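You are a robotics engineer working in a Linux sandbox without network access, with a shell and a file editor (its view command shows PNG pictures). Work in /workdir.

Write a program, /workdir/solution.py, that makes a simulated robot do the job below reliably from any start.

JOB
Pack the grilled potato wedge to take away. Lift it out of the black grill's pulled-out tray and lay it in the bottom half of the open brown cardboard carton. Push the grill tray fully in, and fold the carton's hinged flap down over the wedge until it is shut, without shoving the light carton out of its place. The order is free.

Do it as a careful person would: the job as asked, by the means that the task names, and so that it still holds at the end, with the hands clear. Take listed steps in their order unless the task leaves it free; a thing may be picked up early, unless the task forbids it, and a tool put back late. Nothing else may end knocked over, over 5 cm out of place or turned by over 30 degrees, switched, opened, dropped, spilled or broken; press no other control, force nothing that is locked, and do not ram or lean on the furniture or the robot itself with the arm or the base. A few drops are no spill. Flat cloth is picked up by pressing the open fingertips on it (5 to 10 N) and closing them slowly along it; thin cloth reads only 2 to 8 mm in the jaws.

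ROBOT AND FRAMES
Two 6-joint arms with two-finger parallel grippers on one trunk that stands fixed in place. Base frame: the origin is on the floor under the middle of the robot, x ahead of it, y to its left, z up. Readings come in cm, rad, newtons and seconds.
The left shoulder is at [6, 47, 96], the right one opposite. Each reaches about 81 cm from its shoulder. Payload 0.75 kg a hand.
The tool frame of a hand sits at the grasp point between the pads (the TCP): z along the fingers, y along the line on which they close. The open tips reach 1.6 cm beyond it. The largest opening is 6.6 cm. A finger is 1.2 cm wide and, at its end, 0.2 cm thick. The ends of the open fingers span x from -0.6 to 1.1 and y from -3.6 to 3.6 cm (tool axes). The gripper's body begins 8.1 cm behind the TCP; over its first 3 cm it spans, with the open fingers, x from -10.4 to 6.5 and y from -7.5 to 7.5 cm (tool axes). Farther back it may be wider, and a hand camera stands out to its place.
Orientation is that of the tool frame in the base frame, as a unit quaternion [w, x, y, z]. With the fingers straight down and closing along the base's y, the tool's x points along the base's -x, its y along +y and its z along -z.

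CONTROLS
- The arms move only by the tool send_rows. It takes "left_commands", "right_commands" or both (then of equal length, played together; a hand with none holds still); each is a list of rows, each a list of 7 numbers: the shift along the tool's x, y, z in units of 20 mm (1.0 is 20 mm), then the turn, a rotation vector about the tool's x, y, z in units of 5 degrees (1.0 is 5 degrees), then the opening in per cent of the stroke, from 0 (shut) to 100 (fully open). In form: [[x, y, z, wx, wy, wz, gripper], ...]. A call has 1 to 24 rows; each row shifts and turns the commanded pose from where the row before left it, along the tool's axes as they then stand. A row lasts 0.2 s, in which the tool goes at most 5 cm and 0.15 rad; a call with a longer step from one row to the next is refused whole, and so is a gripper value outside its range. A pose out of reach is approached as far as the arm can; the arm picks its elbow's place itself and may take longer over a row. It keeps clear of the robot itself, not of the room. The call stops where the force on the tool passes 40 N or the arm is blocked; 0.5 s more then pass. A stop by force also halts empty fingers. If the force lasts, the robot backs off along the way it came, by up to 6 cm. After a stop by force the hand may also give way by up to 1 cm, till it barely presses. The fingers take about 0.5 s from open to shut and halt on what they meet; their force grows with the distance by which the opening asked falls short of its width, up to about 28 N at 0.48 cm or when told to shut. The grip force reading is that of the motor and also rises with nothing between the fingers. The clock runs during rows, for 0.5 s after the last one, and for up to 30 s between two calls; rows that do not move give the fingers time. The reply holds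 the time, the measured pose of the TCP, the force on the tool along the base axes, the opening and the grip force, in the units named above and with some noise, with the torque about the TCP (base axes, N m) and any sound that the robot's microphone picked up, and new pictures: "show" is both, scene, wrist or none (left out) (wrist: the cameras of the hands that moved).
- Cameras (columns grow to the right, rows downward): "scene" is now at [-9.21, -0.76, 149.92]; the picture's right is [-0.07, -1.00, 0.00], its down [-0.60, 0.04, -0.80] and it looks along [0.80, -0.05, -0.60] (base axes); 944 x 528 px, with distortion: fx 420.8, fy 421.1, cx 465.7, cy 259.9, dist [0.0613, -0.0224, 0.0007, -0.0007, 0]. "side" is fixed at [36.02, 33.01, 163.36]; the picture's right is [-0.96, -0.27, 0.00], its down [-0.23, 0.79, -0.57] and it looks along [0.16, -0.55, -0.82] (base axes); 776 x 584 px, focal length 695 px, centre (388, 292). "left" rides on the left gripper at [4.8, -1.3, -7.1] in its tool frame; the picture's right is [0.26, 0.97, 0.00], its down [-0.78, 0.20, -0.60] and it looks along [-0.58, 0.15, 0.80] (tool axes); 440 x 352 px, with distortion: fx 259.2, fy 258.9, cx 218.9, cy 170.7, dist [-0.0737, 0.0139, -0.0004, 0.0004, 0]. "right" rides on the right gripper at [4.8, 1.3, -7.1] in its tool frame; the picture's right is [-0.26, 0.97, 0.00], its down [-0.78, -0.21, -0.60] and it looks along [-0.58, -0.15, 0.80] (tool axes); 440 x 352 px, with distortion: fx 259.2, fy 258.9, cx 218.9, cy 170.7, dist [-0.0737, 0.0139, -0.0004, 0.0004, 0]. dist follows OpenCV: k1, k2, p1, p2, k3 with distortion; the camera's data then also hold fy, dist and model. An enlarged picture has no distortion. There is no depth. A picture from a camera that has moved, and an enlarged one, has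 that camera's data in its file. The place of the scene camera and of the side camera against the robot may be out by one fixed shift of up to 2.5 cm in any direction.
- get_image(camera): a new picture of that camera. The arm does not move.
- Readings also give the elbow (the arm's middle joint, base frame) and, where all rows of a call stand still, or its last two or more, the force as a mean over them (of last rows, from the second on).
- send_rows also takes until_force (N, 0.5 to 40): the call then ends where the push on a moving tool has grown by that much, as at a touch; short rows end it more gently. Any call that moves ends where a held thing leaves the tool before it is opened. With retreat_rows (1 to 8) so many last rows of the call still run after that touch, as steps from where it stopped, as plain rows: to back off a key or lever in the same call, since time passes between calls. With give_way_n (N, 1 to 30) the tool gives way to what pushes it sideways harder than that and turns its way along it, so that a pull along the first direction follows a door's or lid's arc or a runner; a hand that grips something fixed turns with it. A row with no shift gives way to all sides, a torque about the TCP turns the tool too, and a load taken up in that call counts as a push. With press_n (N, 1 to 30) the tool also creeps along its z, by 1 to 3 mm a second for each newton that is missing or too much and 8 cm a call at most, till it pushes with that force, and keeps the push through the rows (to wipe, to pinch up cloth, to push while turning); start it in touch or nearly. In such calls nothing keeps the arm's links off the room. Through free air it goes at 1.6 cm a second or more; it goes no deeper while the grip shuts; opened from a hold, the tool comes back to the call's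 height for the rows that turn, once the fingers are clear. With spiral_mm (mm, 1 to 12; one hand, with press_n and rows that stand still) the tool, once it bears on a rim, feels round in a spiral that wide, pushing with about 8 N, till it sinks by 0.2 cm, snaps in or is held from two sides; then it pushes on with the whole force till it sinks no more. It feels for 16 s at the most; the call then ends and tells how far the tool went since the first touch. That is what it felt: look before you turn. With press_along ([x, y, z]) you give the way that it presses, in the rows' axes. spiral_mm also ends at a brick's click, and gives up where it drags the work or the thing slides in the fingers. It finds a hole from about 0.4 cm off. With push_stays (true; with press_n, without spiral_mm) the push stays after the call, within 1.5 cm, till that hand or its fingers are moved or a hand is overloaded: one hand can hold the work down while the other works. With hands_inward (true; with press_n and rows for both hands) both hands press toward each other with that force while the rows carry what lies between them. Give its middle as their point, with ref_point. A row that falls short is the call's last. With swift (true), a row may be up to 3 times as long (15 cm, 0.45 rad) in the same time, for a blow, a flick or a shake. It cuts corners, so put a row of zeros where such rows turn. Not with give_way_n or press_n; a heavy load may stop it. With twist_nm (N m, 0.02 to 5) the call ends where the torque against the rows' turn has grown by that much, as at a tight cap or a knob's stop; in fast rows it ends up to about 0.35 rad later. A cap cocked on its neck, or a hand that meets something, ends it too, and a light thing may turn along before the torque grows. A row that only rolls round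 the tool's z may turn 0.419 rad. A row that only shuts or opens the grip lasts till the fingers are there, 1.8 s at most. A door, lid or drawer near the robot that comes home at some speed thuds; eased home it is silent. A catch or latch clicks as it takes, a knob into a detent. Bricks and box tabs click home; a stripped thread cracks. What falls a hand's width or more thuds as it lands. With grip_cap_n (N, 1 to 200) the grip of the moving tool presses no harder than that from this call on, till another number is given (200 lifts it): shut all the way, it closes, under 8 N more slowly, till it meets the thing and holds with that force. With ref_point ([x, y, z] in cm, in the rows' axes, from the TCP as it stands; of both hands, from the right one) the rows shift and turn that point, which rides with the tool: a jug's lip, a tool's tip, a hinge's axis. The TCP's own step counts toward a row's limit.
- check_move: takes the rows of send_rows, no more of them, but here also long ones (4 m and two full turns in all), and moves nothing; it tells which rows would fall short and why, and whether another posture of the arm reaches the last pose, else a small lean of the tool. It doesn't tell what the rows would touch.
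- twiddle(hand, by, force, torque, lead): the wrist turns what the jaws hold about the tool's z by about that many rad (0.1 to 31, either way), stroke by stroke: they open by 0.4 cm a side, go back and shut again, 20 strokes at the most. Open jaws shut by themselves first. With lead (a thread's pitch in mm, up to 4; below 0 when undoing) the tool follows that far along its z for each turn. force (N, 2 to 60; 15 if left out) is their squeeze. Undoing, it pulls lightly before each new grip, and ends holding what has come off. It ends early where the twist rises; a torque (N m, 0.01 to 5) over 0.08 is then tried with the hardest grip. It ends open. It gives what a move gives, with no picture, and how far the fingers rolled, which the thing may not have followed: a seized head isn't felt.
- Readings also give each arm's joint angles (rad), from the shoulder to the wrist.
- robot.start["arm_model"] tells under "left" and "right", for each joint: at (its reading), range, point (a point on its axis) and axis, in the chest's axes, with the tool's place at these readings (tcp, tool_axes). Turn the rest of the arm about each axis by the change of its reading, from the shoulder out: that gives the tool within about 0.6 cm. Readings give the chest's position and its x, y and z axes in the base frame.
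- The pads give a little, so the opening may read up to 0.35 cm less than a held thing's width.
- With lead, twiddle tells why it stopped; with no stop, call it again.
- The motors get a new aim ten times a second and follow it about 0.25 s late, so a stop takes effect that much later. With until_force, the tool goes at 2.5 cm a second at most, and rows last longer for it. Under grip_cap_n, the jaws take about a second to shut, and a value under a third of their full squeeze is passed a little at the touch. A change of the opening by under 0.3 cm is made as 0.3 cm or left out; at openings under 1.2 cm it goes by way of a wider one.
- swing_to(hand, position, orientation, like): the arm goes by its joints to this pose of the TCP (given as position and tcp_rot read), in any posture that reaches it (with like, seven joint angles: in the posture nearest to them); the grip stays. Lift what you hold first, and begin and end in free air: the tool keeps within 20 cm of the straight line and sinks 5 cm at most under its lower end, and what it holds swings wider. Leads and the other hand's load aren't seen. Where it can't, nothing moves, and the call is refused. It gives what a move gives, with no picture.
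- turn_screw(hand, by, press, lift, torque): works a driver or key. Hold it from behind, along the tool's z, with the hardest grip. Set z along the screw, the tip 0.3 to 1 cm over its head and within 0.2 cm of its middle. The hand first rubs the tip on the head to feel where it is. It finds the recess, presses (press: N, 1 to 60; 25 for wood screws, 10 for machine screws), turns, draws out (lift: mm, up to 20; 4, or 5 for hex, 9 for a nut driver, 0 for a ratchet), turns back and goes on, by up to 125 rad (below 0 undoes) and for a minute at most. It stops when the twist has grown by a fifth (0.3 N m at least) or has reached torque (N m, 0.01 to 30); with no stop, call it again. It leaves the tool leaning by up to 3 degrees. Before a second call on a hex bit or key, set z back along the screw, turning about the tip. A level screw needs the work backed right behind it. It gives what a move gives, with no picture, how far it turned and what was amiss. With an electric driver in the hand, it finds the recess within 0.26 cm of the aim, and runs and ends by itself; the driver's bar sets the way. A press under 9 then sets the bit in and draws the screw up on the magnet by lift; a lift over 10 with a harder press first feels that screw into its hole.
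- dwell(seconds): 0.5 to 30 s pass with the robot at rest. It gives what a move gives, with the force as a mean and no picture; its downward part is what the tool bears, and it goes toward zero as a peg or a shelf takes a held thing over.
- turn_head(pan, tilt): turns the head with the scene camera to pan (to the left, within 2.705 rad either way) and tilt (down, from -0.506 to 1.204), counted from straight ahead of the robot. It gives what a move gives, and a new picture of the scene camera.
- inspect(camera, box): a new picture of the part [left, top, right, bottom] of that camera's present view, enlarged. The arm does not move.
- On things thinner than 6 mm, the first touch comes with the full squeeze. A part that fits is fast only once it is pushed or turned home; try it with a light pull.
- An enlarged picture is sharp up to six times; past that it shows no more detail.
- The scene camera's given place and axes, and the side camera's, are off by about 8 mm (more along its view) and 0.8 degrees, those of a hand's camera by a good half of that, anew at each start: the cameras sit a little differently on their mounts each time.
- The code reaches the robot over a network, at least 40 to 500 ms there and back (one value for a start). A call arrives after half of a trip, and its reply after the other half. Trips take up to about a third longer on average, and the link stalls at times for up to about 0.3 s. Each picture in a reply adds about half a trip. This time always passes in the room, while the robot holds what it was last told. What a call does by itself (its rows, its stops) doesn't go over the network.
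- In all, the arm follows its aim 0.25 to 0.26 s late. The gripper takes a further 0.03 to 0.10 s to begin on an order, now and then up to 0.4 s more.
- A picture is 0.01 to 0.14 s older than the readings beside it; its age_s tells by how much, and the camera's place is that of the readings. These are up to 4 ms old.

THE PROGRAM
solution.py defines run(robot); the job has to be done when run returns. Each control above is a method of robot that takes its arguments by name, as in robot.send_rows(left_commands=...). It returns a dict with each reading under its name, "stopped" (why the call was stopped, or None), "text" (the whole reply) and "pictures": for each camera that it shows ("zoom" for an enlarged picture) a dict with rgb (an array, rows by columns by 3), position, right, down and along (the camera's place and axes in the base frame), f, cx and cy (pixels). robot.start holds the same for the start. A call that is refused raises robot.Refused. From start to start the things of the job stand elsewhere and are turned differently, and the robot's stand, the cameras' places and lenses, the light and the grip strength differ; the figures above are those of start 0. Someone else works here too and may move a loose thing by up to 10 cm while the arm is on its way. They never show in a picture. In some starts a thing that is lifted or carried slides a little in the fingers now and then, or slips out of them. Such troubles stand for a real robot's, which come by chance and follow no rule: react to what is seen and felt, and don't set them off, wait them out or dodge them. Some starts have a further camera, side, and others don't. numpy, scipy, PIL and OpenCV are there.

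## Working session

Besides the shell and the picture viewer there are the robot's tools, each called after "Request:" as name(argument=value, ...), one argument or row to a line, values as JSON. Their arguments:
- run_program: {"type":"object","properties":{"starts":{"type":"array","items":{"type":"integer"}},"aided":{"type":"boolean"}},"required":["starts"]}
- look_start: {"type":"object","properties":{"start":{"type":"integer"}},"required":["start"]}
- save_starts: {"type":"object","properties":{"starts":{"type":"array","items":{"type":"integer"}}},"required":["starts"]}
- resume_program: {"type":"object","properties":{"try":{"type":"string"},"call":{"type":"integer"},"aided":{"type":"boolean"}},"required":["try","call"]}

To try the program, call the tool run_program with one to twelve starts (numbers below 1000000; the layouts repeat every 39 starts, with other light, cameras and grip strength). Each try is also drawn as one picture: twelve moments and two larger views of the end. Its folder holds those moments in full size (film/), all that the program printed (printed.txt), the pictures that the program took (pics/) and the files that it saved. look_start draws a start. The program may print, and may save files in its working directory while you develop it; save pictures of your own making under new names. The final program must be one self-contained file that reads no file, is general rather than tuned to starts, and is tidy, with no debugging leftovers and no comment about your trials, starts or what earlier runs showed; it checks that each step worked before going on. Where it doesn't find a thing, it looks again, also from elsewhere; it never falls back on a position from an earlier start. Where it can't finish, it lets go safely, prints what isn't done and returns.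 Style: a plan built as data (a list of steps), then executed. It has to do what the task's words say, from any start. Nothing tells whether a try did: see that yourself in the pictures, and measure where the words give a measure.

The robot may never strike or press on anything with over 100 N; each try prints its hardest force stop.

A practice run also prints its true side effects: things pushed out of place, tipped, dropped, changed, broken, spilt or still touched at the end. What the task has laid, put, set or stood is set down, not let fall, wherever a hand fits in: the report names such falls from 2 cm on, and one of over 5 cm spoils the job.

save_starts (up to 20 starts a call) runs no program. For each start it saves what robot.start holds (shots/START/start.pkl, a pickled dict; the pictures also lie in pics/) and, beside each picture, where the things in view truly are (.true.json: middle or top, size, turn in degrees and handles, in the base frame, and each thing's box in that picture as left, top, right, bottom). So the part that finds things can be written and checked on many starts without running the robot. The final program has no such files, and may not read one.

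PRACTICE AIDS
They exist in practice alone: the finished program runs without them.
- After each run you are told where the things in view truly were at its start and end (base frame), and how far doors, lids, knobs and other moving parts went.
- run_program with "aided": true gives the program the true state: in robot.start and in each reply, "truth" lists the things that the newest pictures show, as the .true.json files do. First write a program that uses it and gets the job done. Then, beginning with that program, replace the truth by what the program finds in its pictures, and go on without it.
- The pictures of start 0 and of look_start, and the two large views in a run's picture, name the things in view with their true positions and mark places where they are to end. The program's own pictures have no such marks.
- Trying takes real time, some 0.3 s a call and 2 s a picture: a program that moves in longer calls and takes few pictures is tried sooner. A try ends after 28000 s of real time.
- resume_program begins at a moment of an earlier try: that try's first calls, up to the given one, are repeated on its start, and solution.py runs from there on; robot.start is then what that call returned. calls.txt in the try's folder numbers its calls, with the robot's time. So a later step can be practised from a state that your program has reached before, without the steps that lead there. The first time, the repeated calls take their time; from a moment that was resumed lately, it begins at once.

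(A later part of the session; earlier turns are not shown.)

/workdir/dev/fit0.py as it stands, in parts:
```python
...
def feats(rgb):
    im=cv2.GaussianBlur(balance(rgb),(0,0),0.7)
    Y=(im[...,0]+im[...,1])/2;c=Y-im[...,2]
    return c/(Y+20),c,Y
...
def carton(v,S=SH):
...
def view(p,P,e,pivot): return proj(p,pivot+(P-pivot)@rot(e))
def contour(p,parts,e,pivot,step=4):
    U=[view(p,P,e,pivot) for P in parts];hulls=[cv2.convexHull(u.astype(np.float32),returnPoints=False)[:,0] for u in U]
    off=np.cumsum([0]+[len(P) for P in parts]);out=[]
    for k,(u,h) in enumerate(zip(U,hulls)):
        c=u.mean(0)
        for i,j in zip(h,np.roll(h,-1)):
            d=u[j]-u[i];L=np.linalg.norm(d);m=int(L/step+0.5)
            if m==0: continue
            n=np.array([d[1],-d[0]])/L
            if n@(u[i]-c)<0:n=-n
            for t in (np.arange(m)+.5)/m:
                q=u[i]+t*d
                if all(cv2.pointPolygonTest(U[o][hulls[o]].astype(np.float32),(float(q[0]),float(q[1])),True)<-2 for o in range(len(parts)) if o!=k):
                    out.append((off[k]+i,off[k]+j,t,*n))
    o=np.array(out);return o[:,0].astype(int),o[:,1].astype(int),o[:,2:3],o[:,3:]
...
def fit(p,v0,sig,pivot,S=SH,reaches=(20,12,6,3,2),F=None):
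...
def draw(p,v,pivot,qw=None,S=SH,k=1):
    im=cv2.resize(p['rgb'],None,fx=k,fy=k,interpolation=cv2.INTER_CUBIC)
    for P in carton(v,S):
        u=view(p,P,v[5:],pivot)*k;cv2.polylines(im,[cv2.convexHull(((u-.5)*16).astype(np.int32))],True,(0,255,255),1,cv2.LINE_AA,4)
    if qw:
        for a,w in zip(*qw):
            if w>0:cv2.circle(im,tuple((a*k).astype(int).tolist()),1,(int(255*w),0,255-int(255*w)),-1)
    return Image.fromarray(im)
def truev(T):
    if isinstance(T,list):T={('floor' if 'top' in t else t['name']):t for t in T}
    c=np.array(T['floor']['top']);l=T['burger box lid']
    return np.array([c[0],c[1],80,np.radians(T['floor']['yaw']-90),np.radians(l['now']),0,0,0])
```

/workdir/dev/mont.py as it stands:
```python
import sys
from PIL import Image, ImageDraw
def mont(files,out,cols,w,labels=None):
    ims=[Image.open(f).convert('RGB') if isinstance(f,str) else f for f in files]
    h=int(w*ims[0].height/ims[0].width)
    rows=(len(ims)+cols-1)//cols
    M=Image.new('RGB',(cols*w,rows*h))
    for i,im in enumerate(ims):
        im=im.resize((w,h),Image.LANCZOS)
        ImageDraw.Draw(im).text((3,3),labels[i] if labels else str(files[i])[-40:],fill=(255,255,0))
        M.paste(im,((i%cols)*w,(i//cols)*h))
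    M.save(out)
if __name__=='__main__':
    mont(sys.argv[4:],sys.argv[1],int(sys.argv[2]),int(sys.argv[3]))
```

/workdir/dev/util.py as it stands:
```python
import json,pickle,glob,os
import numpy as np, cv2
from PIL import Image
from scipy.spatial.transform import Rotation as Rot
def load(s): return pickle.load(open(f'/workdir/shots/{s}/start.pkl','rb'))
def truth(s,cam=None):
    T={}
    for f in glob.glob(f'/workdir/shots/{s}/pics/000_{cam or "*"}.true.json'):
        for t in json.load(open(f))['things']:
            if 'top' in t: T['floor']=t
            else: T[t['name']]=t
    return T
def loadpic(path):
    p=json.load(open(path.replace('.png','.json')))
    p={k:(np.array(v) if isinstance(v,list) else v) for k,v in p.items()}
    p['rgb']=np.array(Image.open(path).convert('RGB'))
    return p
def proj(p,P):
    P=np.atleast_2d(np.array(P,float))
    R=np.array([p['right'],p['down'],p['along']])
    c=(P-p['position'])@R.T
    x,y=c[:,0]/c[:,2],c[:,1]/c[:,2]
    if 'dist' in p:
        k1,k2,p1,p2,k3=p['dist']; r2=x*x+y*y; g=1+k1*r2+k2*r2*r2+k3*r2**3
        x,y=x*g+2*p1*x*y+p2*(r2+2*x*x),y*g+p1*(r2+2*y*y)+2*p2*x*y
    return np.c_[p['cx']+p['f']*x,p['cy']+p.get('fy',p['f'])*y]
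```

View /workdir/dev/m1.png

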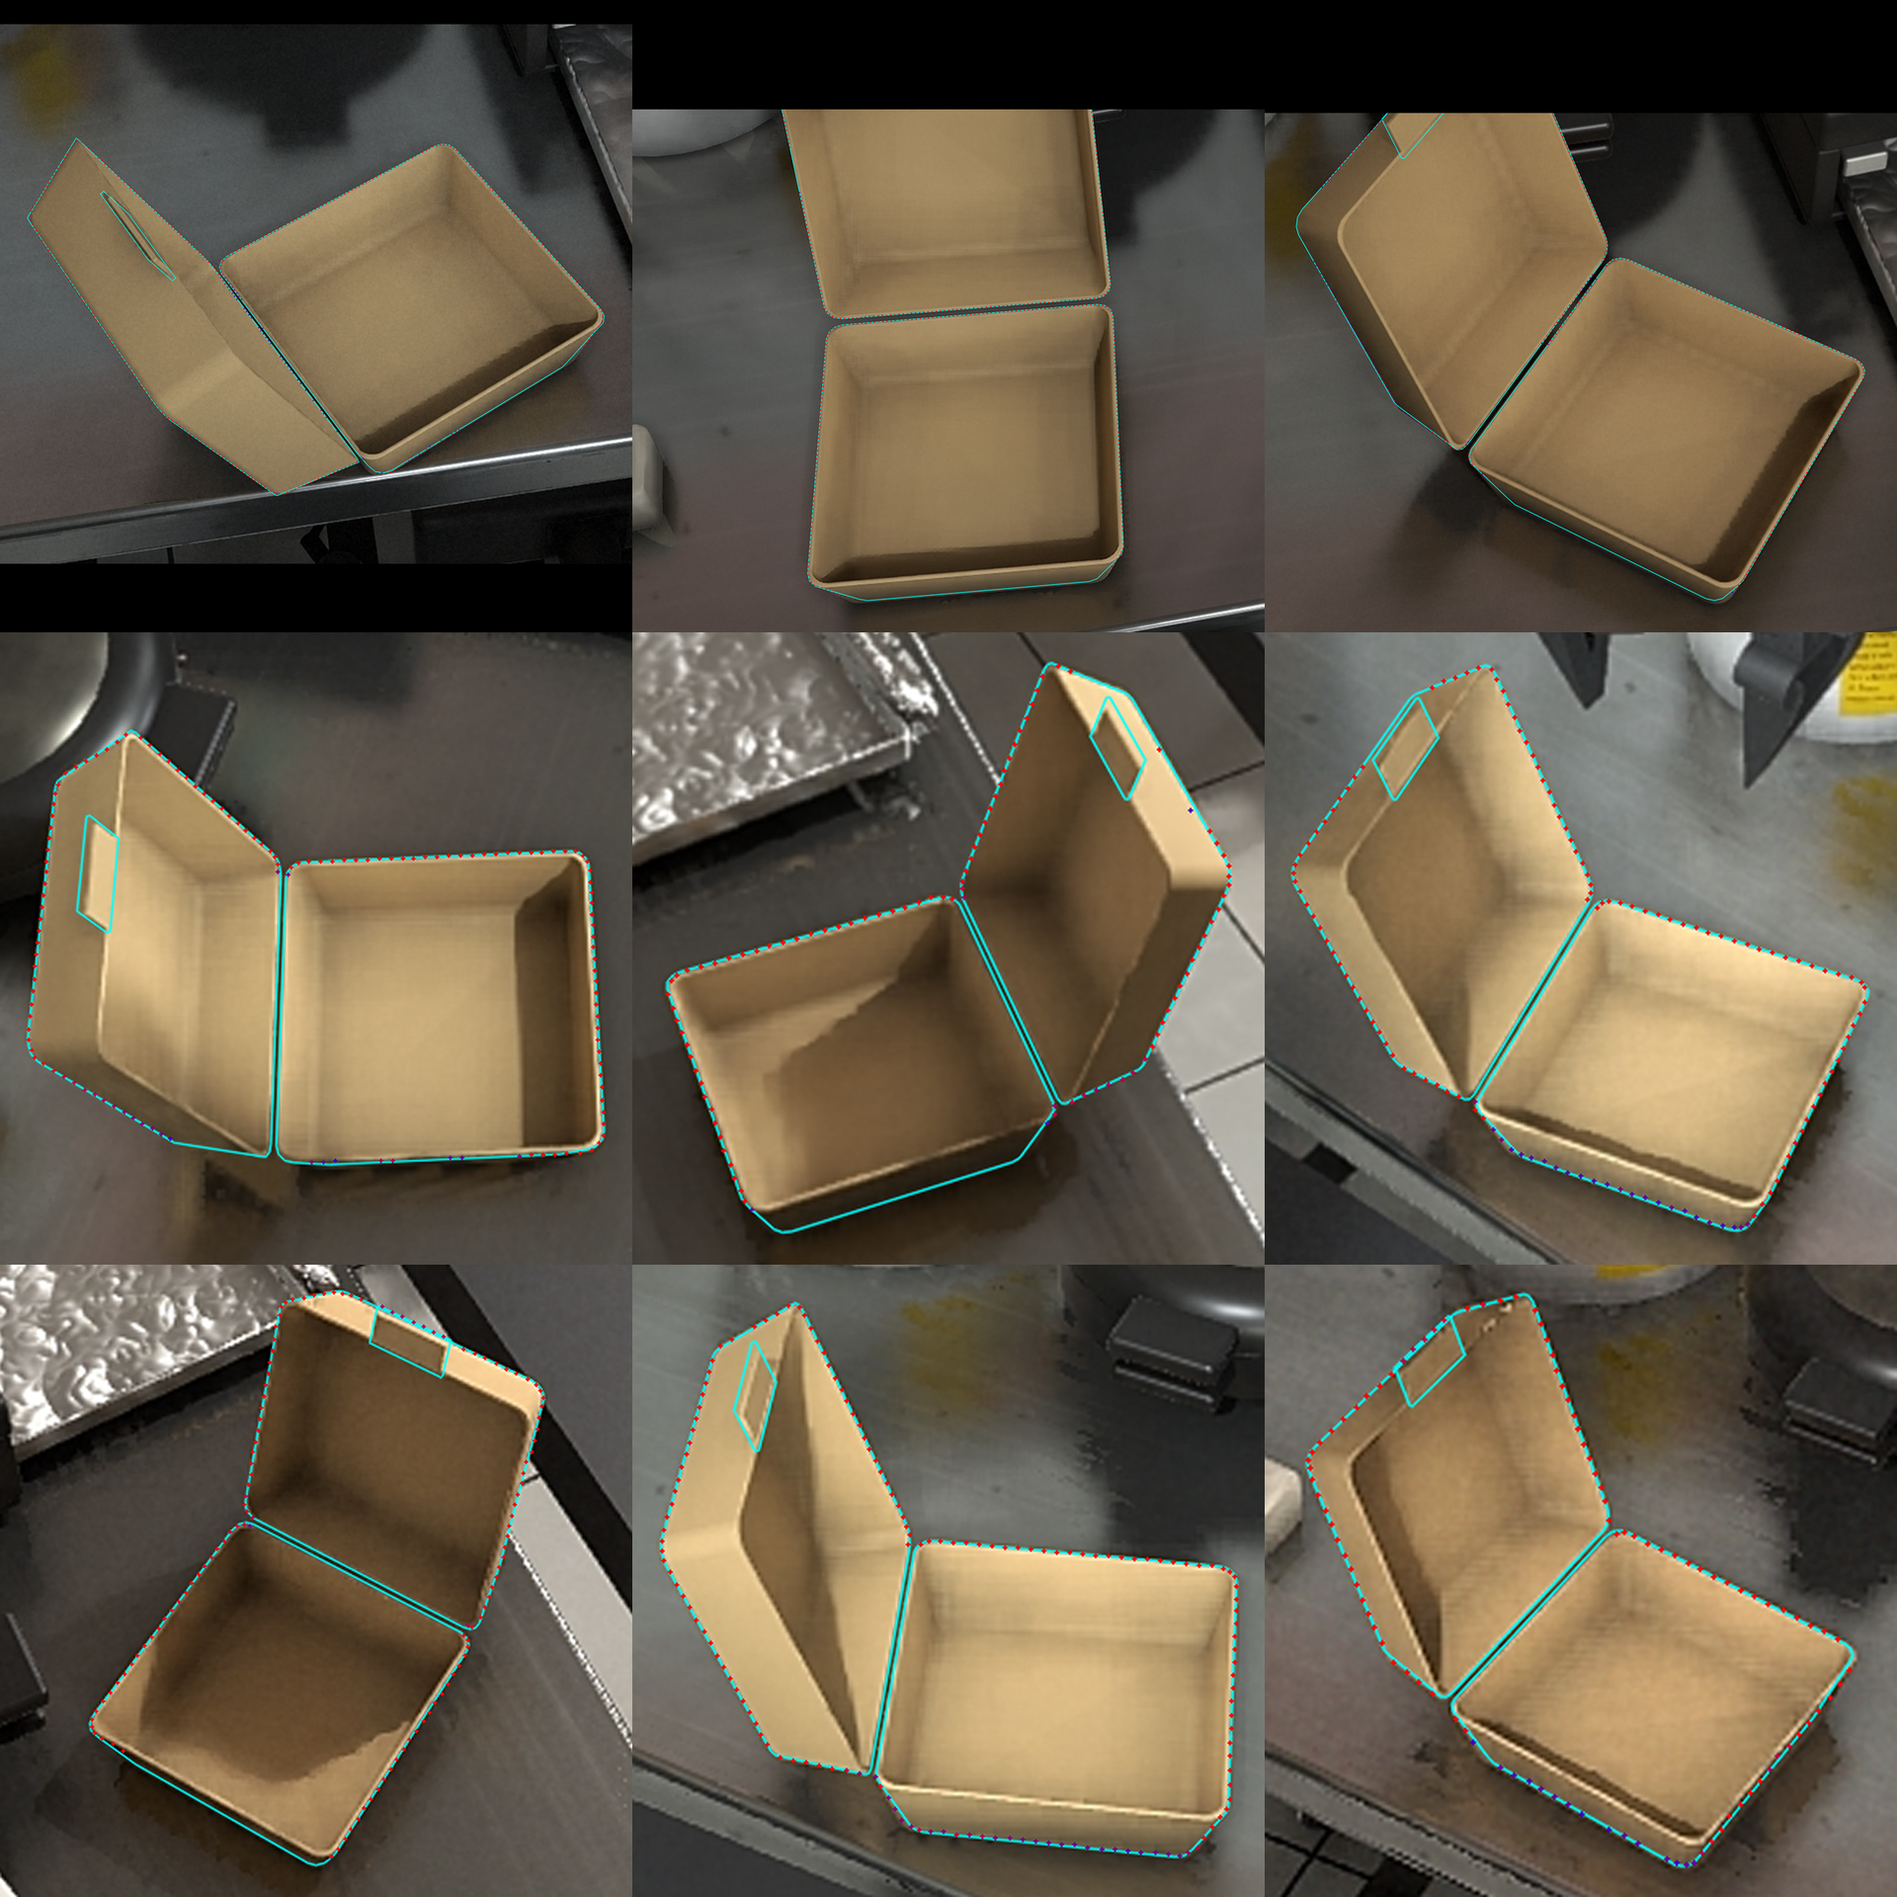

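```bash
cd /workdir/dev; sed -i "s/^SH=.*/SH=dict(base=5.5,rim=6.5,h=3.6,r=0.7,hinge=6.62,lrim=6.5,ltop=5.65,ld=3.45,lc=6.7,tabw=1.85,tabl=14.4,lz=0.)/" fit0.py; cat > t_hand.py <<'E'
from fit0 import *
from mont import mont
np.set_printoptions(precision=2,suppress=True,linewidth=190)
def pose(r,h):
    w,x,y,z=r[h+'_tcp_rot']
    return np.array(r[h+'_position'],float),Rot.from_quat([x,y,z,w]).as_matrix()
out=[];ims=[]
for s in (5,12,13):
    L=pickle.load(open(f'/workdir/runs/004_start{s}/log.pkl','rb'));t=truev(L[0][1]['truth'])
    for tag,r in L:
        if tag!='view':continue
        h=list(r['pictures'])[0];p=r['pictures'][h];tcp,R=pose(r,h)
        F=feats(p['rgb']);m=np.where(F[0]>0.26,1,np.where(F[2]<55,-0.2,-1)).astype(np.float32)
        best=None
        for ez in (-.07,0,.07):
            v=t.copy();v[7]=ez
            M=np.zeros(m.shape,np.uint8)
            for P in carton(v): cv2.fillConvexPoly(M,cv2.convexHull(view(p,P,v[5:],tcp).astype(np.int32)),1)
            c=cv2.matchTemplate(np.pad(m,40),M.astype(np.float32),cv2.TM_CCORR);dy,dx=np.array(np.unravel_index(c.argmax(),c.shape))-40
            e=(dx*p['down']-dy*p['right'])/p['f'];v[5:]-=e*1.2
            sig=np.array([1.5,1.5,1.5,.001,.001,.08,.08,.08])
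            v,res,qw=fit(p,v,sig,tcp,reaches=(16,10,6,3,2,2),F=F)
            if best is None or qw[1].sum()>best[2][1].sum():best=(v,res,qw)
        v,res,qw=best
        dp=t[:3]-v[:3];e=v[5:]
        print(s,h,np.degrees(r[h+'_joint angles'])[[0,1,3,4,5,6]].round(),'dp',dp,'e',np.degrees(e),'tool',np.degrees(R.T@e),'dp tool',R.T@dp,round(qw[1].sum()),np.abs(res(v))[qw[1]>.5].mean().round(2))
        out.append((s,h,r[h+'_joint angles'],tcp,R,dp,e,qw[1].sum()));ims.append(draw(p,v,tcp,qw))
pickle.dump(out,open('hand_err.pkl','wb'))
mont(ims[:25],'/workdir/dev/m1.png',5,384,['']*30)
E
time python3 t_hand.py
```

```text
5 right [ 52.  -8. 117. -13.  63.  -5.] dp [-0.32  0.31  0.07] e [ 4.19 -1.47  1.05] tool [-0.72 -4.51  0.02] dp tool [-0.14  0.41 -0.16] 66 0.13
5 right [ 56.   8.  91. -14.  89.  -4.] dp [-1.19  1.21  0.65] e [ 2.07 -2.08 -0.89] tool [ 0.61 -2.54  1.62] dp tool [-0.34  1.43 -1.06] 91 0.12
5 right [ 44. -28. 140.  -5.  40. -18.] dp [-0.26 -0.01  0.26] e [ 3.92 -1.42  0.73] tool [-0.45 -4.19  0.43] dp tool [-0.01  0.16 -0.33] 51 0.11
5 right [ 40.  -4. 110. -11.  64. -63.] dp [-0.75  0.44  0.4 ] e [ 2.72 -2.25 -0.68] tool [ 2.87 -1.68  1.35] dp tool [-0.6   0.47 -0.57] 91 0.19
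5 right [  37.    7.   94.  -10.   69. -112.] dp [-0.08  0.05  0.74] e [ 2.38 -1.17 -0.72] tool [2.42 0.04 1.29] dp tool [ 0.07 -0.08 -0.74] 78 0.19
5 right [ 61.   2. 108. -14.  65.  49.] dp [-1.18  1.36  0.72] e [ 3.01 -1.42 -0.96] tool [-2.15 -2.13  1.7 ] dp tool [ 0.51  1.56 -1.03] 84 0.32/workdir/dev/t_hand.py:18: RuntimeWarning: invalid value encountered in cast
  for P in carton(v): cv2.fillConvexPoly(M,cv2.convexHull(view(p,P,v[5:],tcp).astype(np.int32)),1)
Traceback (most recent call last):
  File "/workdir/dev/t_hand.py", line 22, in <module>
    v,res,qw=fit(p,v,sig,tcp,reaches=(16,10,6,3,2,2),F=F)
             ~~~^^^^^^^^^^^^^^^^^^^^^^^^^^^^^^^^^^^^^^^^^
  File "/workdir/dev/fit0.py", line 64, in fit
    I,J,t,n=contour(p,carton(v,S),v[5:],pivot)
            ~~~~~~~^^^^^^^^^^^^^^^^^^^^^^^^^^^
  File "/workdir/dev/fit0.py", line 41, in contour
    for t in (np.arange(m)+.5)/m:
              ~~~~~~~~~^^^
numpy._core._exceptions._ArrayMemoryError: Unable to allocate 6.30 GiB for an array with shape (845013342,) and data type int64

real	0m5.247s
user	0m5.262s
sys	0m0.122s
```

View /workdir/dev/m1.png

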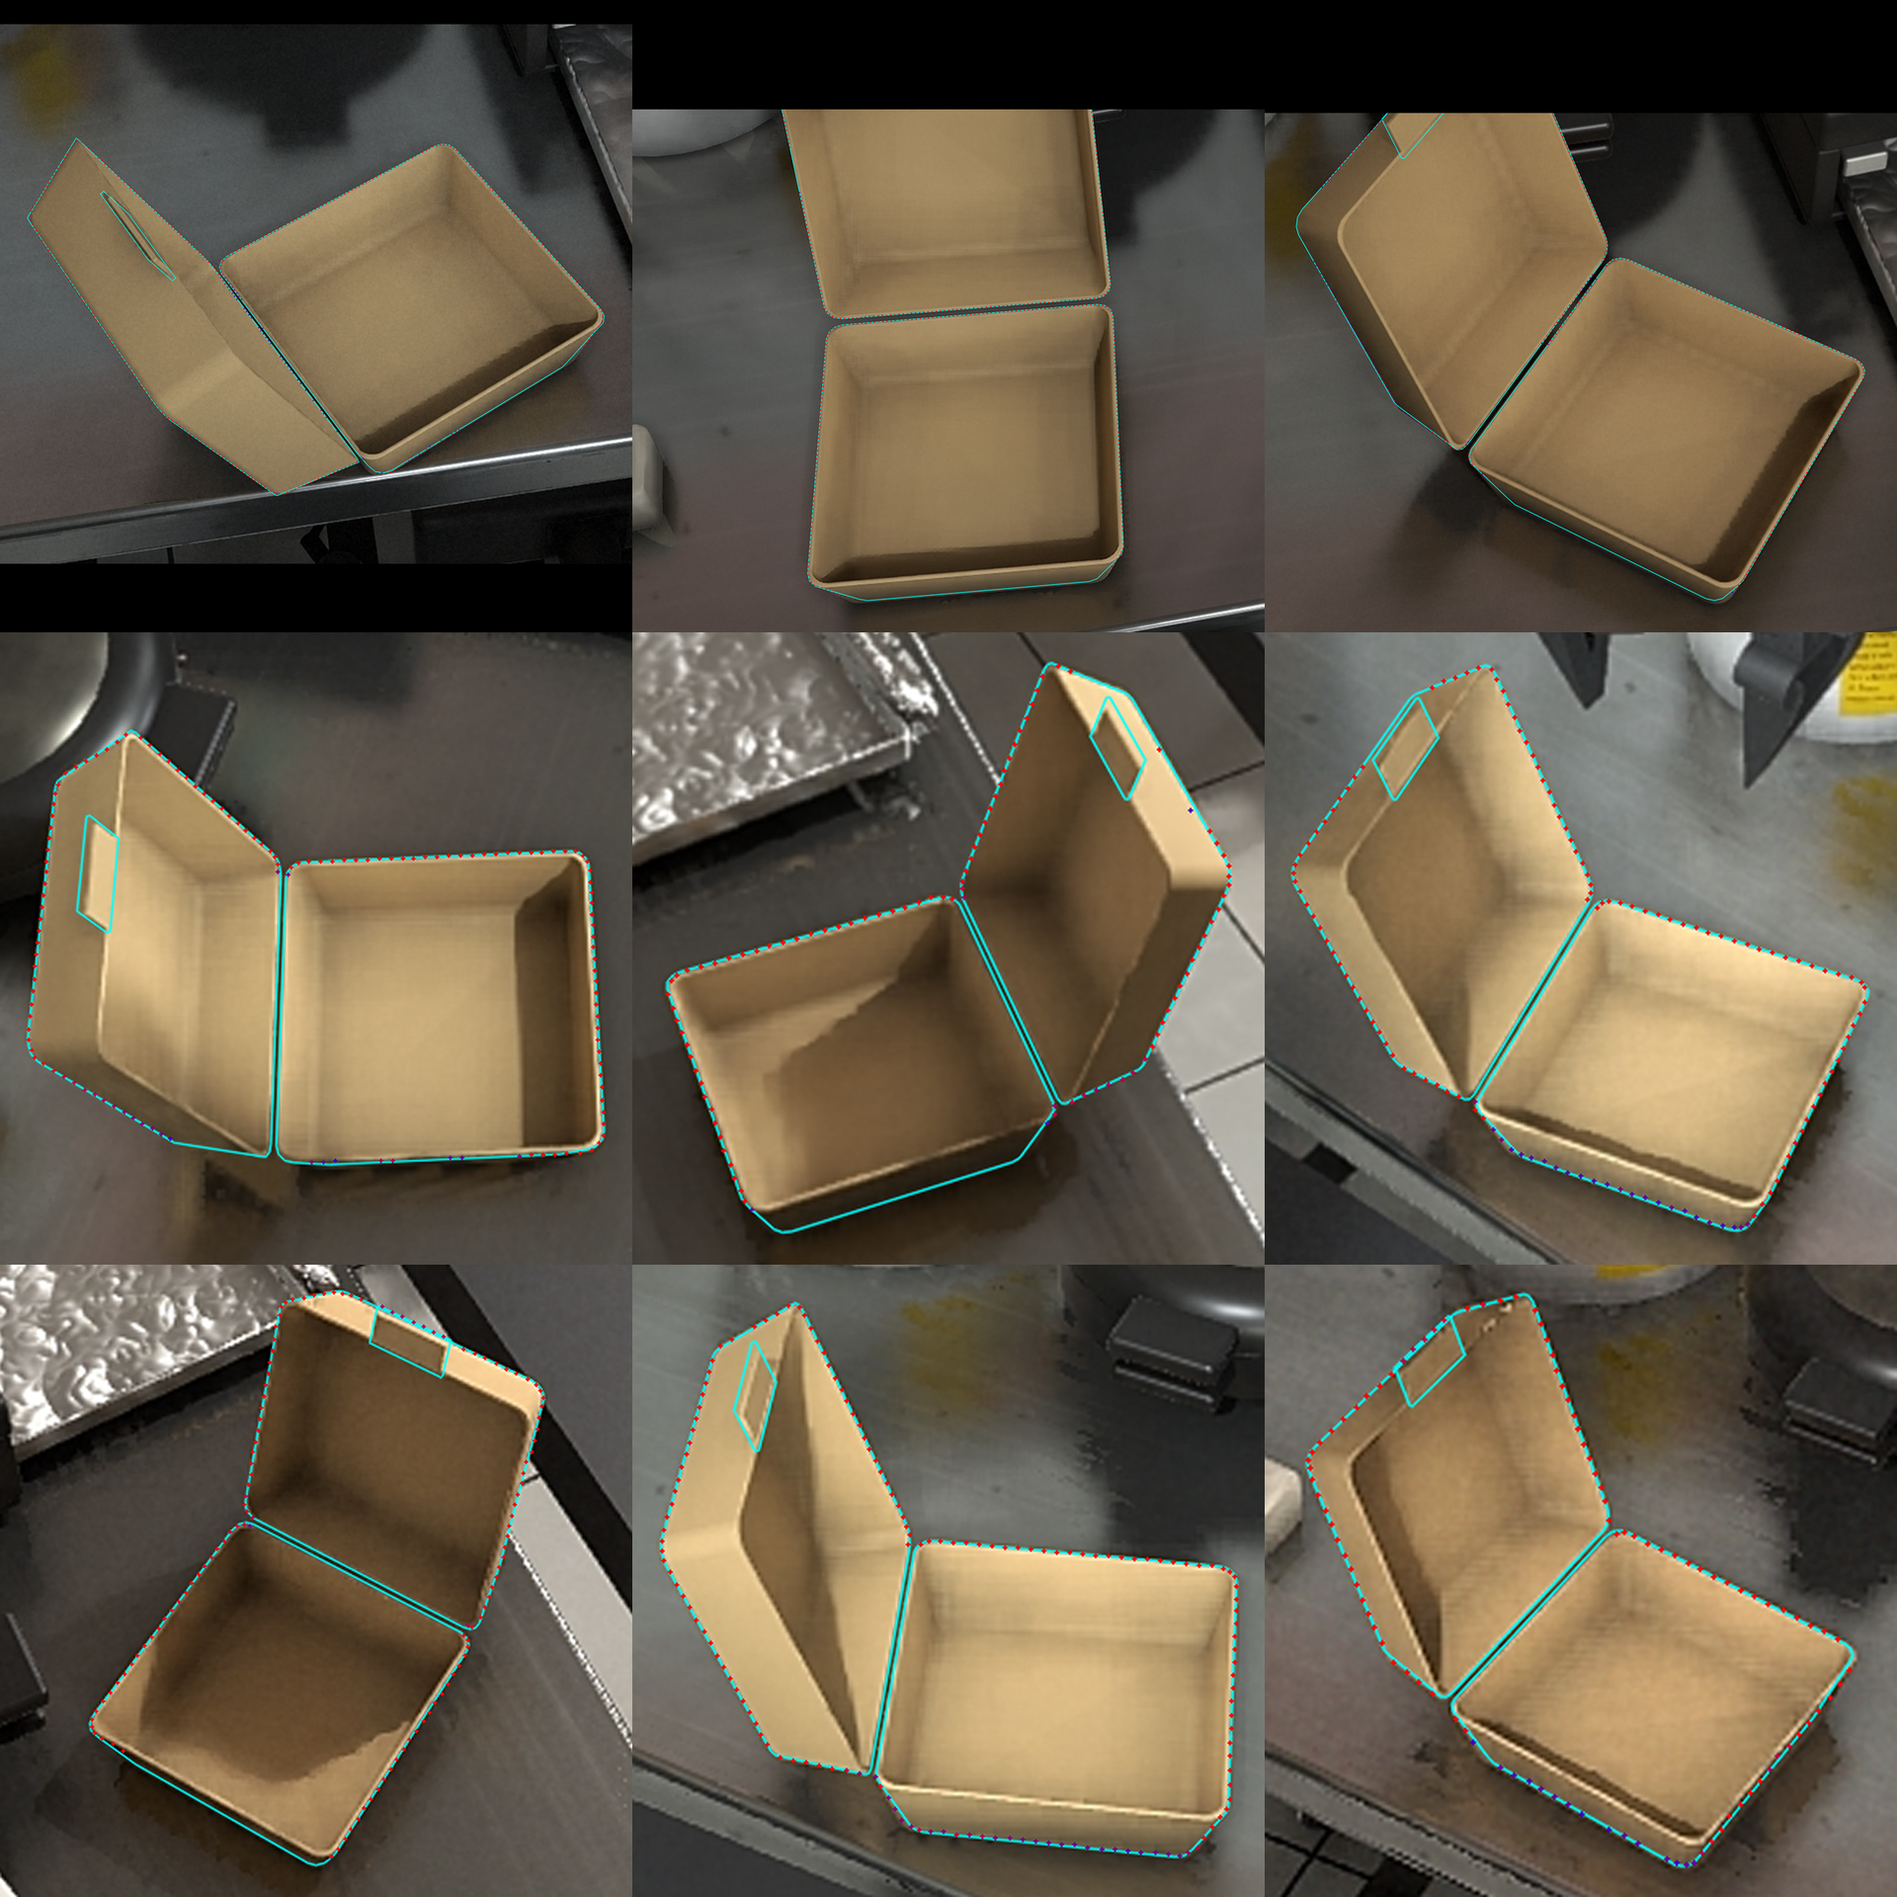

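```bash
cd /workdir/dev; python3 - <<'E'
s=open('fit0.py').read()
s=s.replace("m=int(L/step+0.5)","m=min(int(L/step+0.5),150)")
s+='''
def undist(p):
    if 'dist' not in p: return p
    K=np.array([[p['f'],0,p['cx']-.5],[0,p['fy'],p['cy']-.5],[0,0,1]]);K2=K.copy();K2[1,1]=p['f']
    q={k:v for k,v in p.items() if k not in('dist','fy')}
    q['rgb']=cv2.undistort(p['rgb'],K,np.array(p['dist']),None,K2);return q
'''
open('fit0.py','w').write(s)
s=open('t_hand.py').read()
s=s.replace("p=r['pictures'][h];","p=undist(r['pictures'][h]);")
open('t_hand.py','w').write(s)
E
time python3 t_hand.py
```

```text
5 right [ 52.  -8. 117. -13.  63.  -5.] dp [-0.33  0.29  0.04] e [ 4.28 -1.52  1.07] tool [-0.72 -4.61  0.02] dp tool [-0.11  0.41 -0.12] 68 0.12
5 right [ 56.   8.  91. -14.  89.  -4.] dp [-1.21  1.22  0.7 ] e [ 1.99 -2.07 -0.93] tool [ 0.62 -2.46  1.64] dp tool [-0.33  1.45 -1.11] 88 0.11
5 right [ 44. -28. 140.  -5.  40. -18.] dp [-0.33 -0.01  0.21] e [ 3.99 -1.54  0.65] tool [-0.34 -4.28  0.49] dp tool [ 0.04  0.23 -0.32] 51 0.12
5 right [ 40.  -4. 110. -11.  64. -63.] dp [-0.73  0.42  0.35] e [ 2.79 -2.27 -0.64] tool [ 2.92 -1.75  1.33] dp tool [-0.58  0.47 -0.53] 90 0.17
5 right [  37.    7.   94.  -10.   69. -112.] dp [0.01 0.01 0.66] e [ 2.54 -0.9  -0.68] tool [ 2.44 -0.28  1.29] dp tool [ 0.15 -0.08 -0.64] 86 0.21
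5 right [ 61.   2. 108. -14.  65.  49.] dp [-1.07  1.42  0.85] e [ 2.72 -0.98 -0.88] tool [-2.03 -1.64  1.54] dp tool [ 0.37  1.57 -1.12] 66 0.24
5 right [ 62.  12.  93. -14.  70.  94.] dp [-0.83  1.12  0.57] e [ 3.72 -2.21 -0.26] tool [-4.15 -0.34  1.22] dp tool [ 1.1   0.68 -0.77] 94 0.08
5 right [ 30.   1. 104.   9.  74. -36.] dp [ 0.11 -0.25 -0.17] e [ 3.43 -2.67  0.31] tool [ 0.81 -4.18 -0.94] dp tool [ 0.19 -0.23  0.13] 23 0.09
5 right [ 74.  -3. 120. -36.  69.  28.] dp [-1.79  1.14  0.45] e [ 2.93 -0.04  0.18] tool [-1.3  -2.23  1.4 ] dp tool [-0.26  1.55 -1.51] 98 0.21
5 right [  30.   -7.  116.    9.   38. -176.] dp [-0.01 -0.19  1.28] e [ 1.55 -1.57 -1.38] tool [0.18 2.28 1.24] dp tool [ 0.6  -0.07 -1.14] 74 0.16
5 right [  30.   -7.  116.    9.   38. -176.] dp [ 0.09 -0.2   1.2 ] e [ 1.7  -1.32 -1.28] tool [0.41 2.1  1.3 ] dp tool [ 0.65 -0.01 -1.04] 75 0.14
5 right [40.  9. 91.  5. 82.  7.] dp [11.37  7.48 -0.71] e [-5.08 14.62 14.57] tool [ -2.98  16.28 -13.34] dp tool [-13.63   0.17   0.17] 60 0.19
5 right [43.  1. 89.  6. 93. 11.] dp [-0.56  1.05  0.66] e [ 1.8  -2.02 -1.73] tool [-0.57 -2.8   1.46] dp tool [-0.04  1.24 -0.56] 76 0.19
5 left [ 66.  38.  38.  -1. 104.   4.] dp [-0.1   0.54 -0.34] e [-0.41  3.79  0.29] tool [ 3.54  1.43 -0.22] dp tool [0.52 0.17 0.35] 170 0.2
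5 left [ 66.  37.  37.  -0. 122.   3.] dp [0.05 0.7  0.12] e [-0.1   4.42  0.35] tool [3.88 1.96 0.84] dp tool [0.6  0.37 0.06] 142 0.29
5 left [67.  9. 88. -3. 64.  6.] dp [ 0.04  0.42 -0.65] e [-0.43  3.62  1.2 ] tool [ 2.86  1.33 -2.17] dp tool [0.54 0.22 0.52] 115 0.35
5 left [ 71.  39.  37.  -1. 104.  53.] dp [ 0.19  0.53 -0.37] e [-0.3   3.67  0.05] tool [1.38 3.41 0.01] dp tool [-0.02  0.55  0.39] 137 0.17
5 left [ 70.  39.  41.  -1. 103.  97.] dp [ 0.52  0.62 -0.28] e [-0.61  3.9   0.36] tool [-1.25  3.75 -0.2 ] dp tool [-0.74  0.3   0.31] 189 0.18
5 left [ 59.  39.  36.  -1. 105. -49.] dp [-0.24  0.79 -0.42] e [-0.8   3.38  0.18] tool [ 2.99 -1.77 -0.14] dp tool [ 0.68 -0.46  0.43] 146 0.17
5 left [ 55.  40.  36.  -1. 105. -98.] dp [-0.09  1.07 -0.41] e [-1.15  3.4   0.25] tool [ 0.57 -3.55 -0.19] dp tool [ 0.41 -0.98  0.43] 144 0.15
5 left [ 80.  43.  34. -21. 110.  11.] dp [ 0.26  0.8  -0.79] e [0.37 3.59 0.72] tool [3.03 2.1  0.08] dp tool [0.57 0.27 0.96] 175 0.2
5 left [ 52.  40.  38.  19. 105.  -6.] dp [-0.33  0.31  0.3 ] e [-0.99  3.24 -0.11] tool [ 3.33  0.65 -0.07] dp tool [ 0.43 -0.24 -0.23] 147 0.19
5 left [ 67.  36.  43.  -3.  77. 139.] dp [ 0.91  0.28 -0.45] e [0.11 3.62 0.48] tool [-3.17  0.64 -1.71] dp tool [-0.68 -0.64  0.49] 185 0.22
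5 left [ 61.  22.  72.   0.  54. 168.] dp [ 0.94  0.72 -0.48] e [-0.92  3.46  1.21] tool [-2.41 -0.38 -2.89] dp tool [-0.63 -1.06  0.31] 215 0.2
5 left [ 65.  42.  32.  -1. 107.   3.] dp [-0.11  0.53 -0.31] e [-0.27  3.57  0.18] tool [ 3.28  1.45 -0.11] dp tool [0.51 0.15 0.32] 155 0.22
5 left [ 68.  36.  32.  -1. 115.   5.] dp [ 0.04  0.61 -0.33] e [-0.22  3.76 -0.15] tool [3.42 1.55 0.33] dp tool [0.5  0.31 0.36] 144 0.11
12 right [ 66.   6. 103. -13.  67.   0.] dp [ 0.66 -0.12  0.1 ] e [-0.81  1.75 -1.45] tool [-1.3   1.64  1.2 ] dp tool [-0.11 -0.67  0.05] 121 0.21
12 right [ 67.  10.  92. -13.  89.  -0.] dp [ 0.7  -0.06 -0.14] e [-0.61  1.32 -1.42] tool [-1.25  1.31  0.93] dp tool [-0.24 -0.63  0.24] 122 0.1
12 right [ 63. -12. 130. -14.  39.  -1.] dp [ 0.53 -0.07 -0.12] e [-0.36  1.43 -1.79] tool [-0.53  1.19  1.92] dp tool [-0.02 -0.48  0.26] 97 0.26
12 right [ 56.   8.  98. -12.  68. -55.] dp [-0.2   0.14 -0.29] e [-0.44  1.64 -2.26] tool [-1.91  0.12  2.08] dp tool [-0.24  0.17  0.23] 93 0.18
12 right [  52.   17.   83.  -11.   73. -106.] dp [-0.15 -0.07  0.21] e [-1.58  1.97 -1.51] tool [-2.42 -1.26  1.09] dp tool [-0.07  0.11 -0.23] 69 0.1
12 right [ 73.  16.  92. -14.  70.  52.] dp [ 1.07 -0.41  0.23] e [-0.96  1.5  -1.5 ] tool [0.46 1.94 1.19] dp tool [-0.81 -0.85  0.02] 147 0.35
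12 right [ 72.  16.  94. -14.  70.  96.] dp [0.22 5.72 0.19] e [-37.08 -17.24  -0.33] tool [ 28.75 -28.21  -7.1 ] dp tool [ 1.58  5.49 -0.36] 58 0.09
12 right [ 48.  11.  93.   8.  76. -26.] dp [-4.82 -0.6   1.01] e [-0.5  -0.77 -9.99] tool [ 1.46 -1.06  9.87] dp tool [ 2.08  4.47 -0.57] 90 0.45
12 right [ 84.  12. 104. -34.  72.  27.] dp [ 0.96 -0.21 -0.17] e [-0.23  0.25 -1.84] tool [-0.04  1.24  1.4 ] dp tool [-0.1  -0.73  0.68] 158 0.28
12 right [  48.    4.  106.    1.   39. -162.] dp [ 0.14 -0.33 -0.11] e [-1.51  2.42 -0.86] tool [-0.69 -2.66  1.16] dp tool [-0.07  0.37  0.02] 78 0.08
12 right [  50.    3.  110.   -0.   33. -175.] dp [ 0.34 -0.51 -0.16] e [-1.61  2.47 -1.02] tool [-0.07 -2.82  1.33] dp tool [-0.19  0.6   0.04] 60 0.1
12 right [61. 16. 87. -4. 77.  6.] dp [ 0.42 -0.03 -0.84] e [ 0.73  0.34 -1.77] tool [-0.68 -0.28  1.8 ] dp tool [-0.21 -0.3   0.86] 95 0.25
12 right [65.  6. 88. -4. 87. 10.] dp [-0.68  0.3   0.1 ] e [-1.02  0.51 -3.31] tool [0.14 1.36 3.22] dp tool [ 0.15  0.72 -0.15] 102 0.33
12 left [65. 10. 82. -0. 88.  5.] dp [0.34 0.05 0.16] e [-0.12  2.29 -2.49] tool [2.06 1.03 2.48] dp tool [-0.13  0.32 -0.16] 141 0.16
12 left [ 64.  35.  36.   1. 123.   4.] dp [0.29 0.17 0.1 ] e [-0.76  2.38 -3.03] tool [1.63 0.51 3.54] dp tool [ 0.03  0.34 -0.1 ] 121 0.1
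12 left [ 66. -12. 111.  -2.  61.   6.] dp [-0.08  0.17 -0.14] e [ 0.05  0.53 -1.57] tool [0.93 0.31 1.34] dp tool [0.22 0.02 0.07] 80 0.15
12 left [70. 20. 67. -0. 92. 55.] dp [0.53 0.38 0.19] e [-0.09  2.37 -2.78] tool [0.76 2.27 2.76] dp tool [-0.4   0.51 -0.19] 172 0.2
12 left [ 70.  40.  33.  -0. 107.  99.] dp [ 0.14  0.57 -0.02] e [ 0.2   1.04 -3.22] tool [-0.68  0.82  3.22] dp tool [-0.4   0.43  0.02] 180 0.18
12 left [ 55.  12.  80.   0.  88. -50.] dp [-0.03 -0.19  0.26] e [-0.2   2.04 -2.29] tool [ 1.89 -0.7   2.31] dp tool [-0.19  0.02 -0.26] 110 0.15
12 left [  50.   23.   63.    0.   94. -100.] dp [ 0.03 -0.13  0.26] e [-0.24  2.54 -2.85] tool [ 1.04 -2.34  2.83] dp tool [-0.04  0.13 -0.26] 135 0.18
12 left [ 81.  15.  77. -19.  94.  21.] dp [ 0.26  0.21 -0.01] e [ 1.42  2.58 -2.1 ] tool [1.57 1.65 2.81] dp tool [0.05 0.31 0.12] 118 0.19
12 left [ 47.  12.  82.  19.  91. -14.] dp [ 0.3  -0.03  0.42] e [-1.83  1.29 -2.27] tool [ 2.06 -0.14  2.43] dp tool [-0.18  0.09 -0.48] 97 0.12
12 left [ 66.   9.  83.  -2.  62. 141.] dp [-0.1   0.66 -0.14] e [ 0.69  0.14 -2.06] tool [-0.97  0.01  1.96] dp tool [-0.61  0.27 -0.15] 158 0.11
12 left [ 58.  -0. 100.   3.  46. 166.] dp [-0.1   0.29 -0.05] e [ 1.45  0.01 -1.49] tool [-0.48 -1.22  1.62] dp tool [-0.28 -0.01 -0.13] 134 0.13
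12 left [63. 13. 78.  0. 89.  3.] dp [0.14 0.23 0.03] e [-0.71  1.7  -2.5 ] tool [1.85 0.25 2.48] dp tool [ 0.12  0.24 -0.03] 139 0.12
12 left [ 67.   6.  76.   0. 100.   6.] dp [0.32 0.02 0.04] e [-0.28  2.23 -2.88] tool [2.   0.85 2.93] dp tool [-0.14  0.29 -0.04] 91 0.14
13 right [ 48. -14. 125. -11.  62.  -8.] dp [1.95 4.83 9.74] e [-21.04  11.35  -9.77] tool [ 1.4  25.3   4.98] dp tool [-6.11 -1.09 -9.14] 54 0.46
13 right [ 52.   1. 102. -12.  86.  -5.] dp [3.13 2.29 8.04] e [-13.46  13.86  -9.21] tool [-6.12 20.01  4.51] dp tool [-2.23 -3.09 -8.07] 79 0.18
13 right [ 36. -35. 147.   1.  42. -27.] dp [ 0.38 -0.16  0.48] e [ 1.79  6.04 -7.89] tool [-2.45  2.89  9.36] dp tool [-0.22 -0.49 -0.34] 66 0.19
13 right [ 35. -10. 119.  -8.  62. -67.] dp [ 0.79 -0.09 -0.08] e [ 1.31  3.69 -7.69] tool [-3.73 -0.68  7.75] dp tool [ 0.28 -0.71  0.24] 89 0.18
13 right [  32.    1.  103.   -8.   66. -116.] dp [ 3.48 -0.34 -1.81] e [ 3.46  8.66 -3.9 ] tool [-2.09 -8.86  4.39] dp tool [ 2.79 -1.24  2.5 ] 99 0.58
13 right [ 59.  -5. 117. -12.  63.  48.] dp [-0.26 -0.03 -0.37] e [-4.29 -0.38 -9.69] tool [5.96 1.59 8.62] dp tool [0.32 0.07 0.31] 37 0.1
13 right [ 60.   5. 103. -12.  66.  93.] dp [ 0.13 -1.32 -0.36] e [ 0.73  3.35 -8.59] tool [2.66 2.49 8.5 ] dp tool [-0.69 -1.12  0.4 ] 124 0.1
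13 right [ 24.  -4. 113.  11.  73. -40.] dp [13.1   1.62 -3.12] e [ 5.1   9.33 18.86] tool [-12.33   2.92 -17.56] dp tool [ -7.52 -11.1    2.12] 80 0.57
13 right [ 74. -10. 128. -34.  68.  30.] dp [ 0.96 -1.25  0.04] e [ 1.61  1.51 -9.21] tool [-1.15  4.25  8.39] dp tool [ 0.62 -1.3   0.66] 88 0.19
13 right [  25.  -14.  126.   13.   36. -175.] dp [ 0.42  0.56 -0.66] e [ 4.13  6.22 -6.06] tool [ 1.31 -3.21  8.97] dp tool [ 0.11 -0.25  0.92] 76 0.19
13 right [  26.  -14.  126.   11.   35. -175.] dp [ 0.43  0.5  -0.7 ] e [ 4.05  6.27 -6.16] tool [ 1.32 -3.26  9.01] dp tool [ 0.09 -0.18  0.93] 79 0.21
13 right [ 37.   1. 103.   8.  76.   8.] dp [-0.03  2.71  3.42] e [-12.24   4.    -8.41] tool [8.78 8.01 9.77] dp tool [-1.11  2.84 -3.13] 71 0.42
13 right [ 40.  -7. 100.   8.  89.  13.] dp [ 0.2  -0.41  0.04] e [-0.63  4.37 -7.19] tool [-1.88  3.3   7.53] dp tool [ 0.01 -0.44 -0.1 ] 76 0.12
13 left [ 69.  41.  34.  -1. 106.   3.] dp [-0.07  0.54  0.3 ] e [-0.56  2.1  -3.9 ] tool [2.11 0.3  3.92] dp tool [ 0.52  0.16 -0.29] 108 0.16
13 left [ 69.  36.  39.  -0. 121.   3.] dp [-0.05  0.51  0.47] e [-0.64  2.82 -3.82] tool [1.6  0.48 4.49] dp tool [ 0.6   0.17 -0.31] 95 0.15
13 left [70. 15. 81. -2. 67.  4.] dp [-0.16  0.51  0.21] e [ 0.21  1.06 -2.58] tool [1.63 0.58 2.19] dp tool [ 0.44  0.06 -0.36] 100 0.11
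13 left [ 74.  38.  39.  -1. 103.  53.] dp [-0.27  0.23  0.07] e [ 0.1   1.42 -3.58] tool [0.44 1.3  3.61] dp tool [ 0.33  0.12 -0.07] 120 0.13
13 left [ 74.  38.  43.  -1. 102.  97.] dp [0.12 0.06 0.12] e [-0.03  2.21 -3.32] tool [-0.8   1.91  3.41] dp tool [-0.13  0.01 -0.11] 109 0.12
13 left [ 62.  40.  35.  -1. 105. -49.] dp [-0.02  0.59  0.21] e [-0.97  1.76 -3.71] tool [ 1.24 -1.52  3.73] dp tool [ 0.55 -0.23 -0.2 ] 149 0.19
13 left [ 58.  40.  38.  -1. 104. -98.] dp [ 0.09  0.78 -0.32] e [-2.57  1.68 -4.35] tool [-1.7  -2.42  4.43] dp tool [ 0.4  -0.66  0.35] 80 0.27
13 left [ 82.  41.  36. -21. 108.  10.] dp [-0.17  0.65 -0.12] e [ 0.98  2.33 -3.36] tool [1.69 0.53 3.82] dp tool [0.66 0.06 0.16] 95 0.13
13 left [ 56.  42.  34.  19. 107.  -5.] dp [0.11 0.49 0.33] e [-2.5   1.47 -3.82] tool [ 2.33 -0.34  4.18] dp tool [ 0.4   0.18 -0.41] 119 0.16
13 left [ 70.  40.  35.  -3.  80. 139.] dp [0.34 0.16 0.21] e [ 0.51  1.02 -3.49] tool [-2.08  0.9   2.89] dp tool [-0.22 -0.32 -0.19] 157 0.14
13 left [ 64.  29.  61.   1.  57. 168.] dp [0.63 0.47 0.23] e [-0.16  0.9  -2.85] tool [-2.29  0.22  1.93] dp tool [-0.16 -0.76 -0.28] 173 0.15
13 left [ 68.  42.  36.  -1. 105.   3.] dp [-0.15  0.48  0.32] e [-0.48  2.05 -3.72] tool [1.91 0.37 3.81] dp tool [ 0.51  0.06 -0.3 ] 112 0.18
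13 left [ 70.  35.  34.  -1. 113.   5.] dp [-0.24  0.54  0.34] e [-0.27  1.74 -4.01] tool [1.53 0.42 4.09] dp tool [ 0.61  0.01 -0.31] 89 0.16
real	0m53.561s
user	0m53.789s
sys	0m0.360s
```

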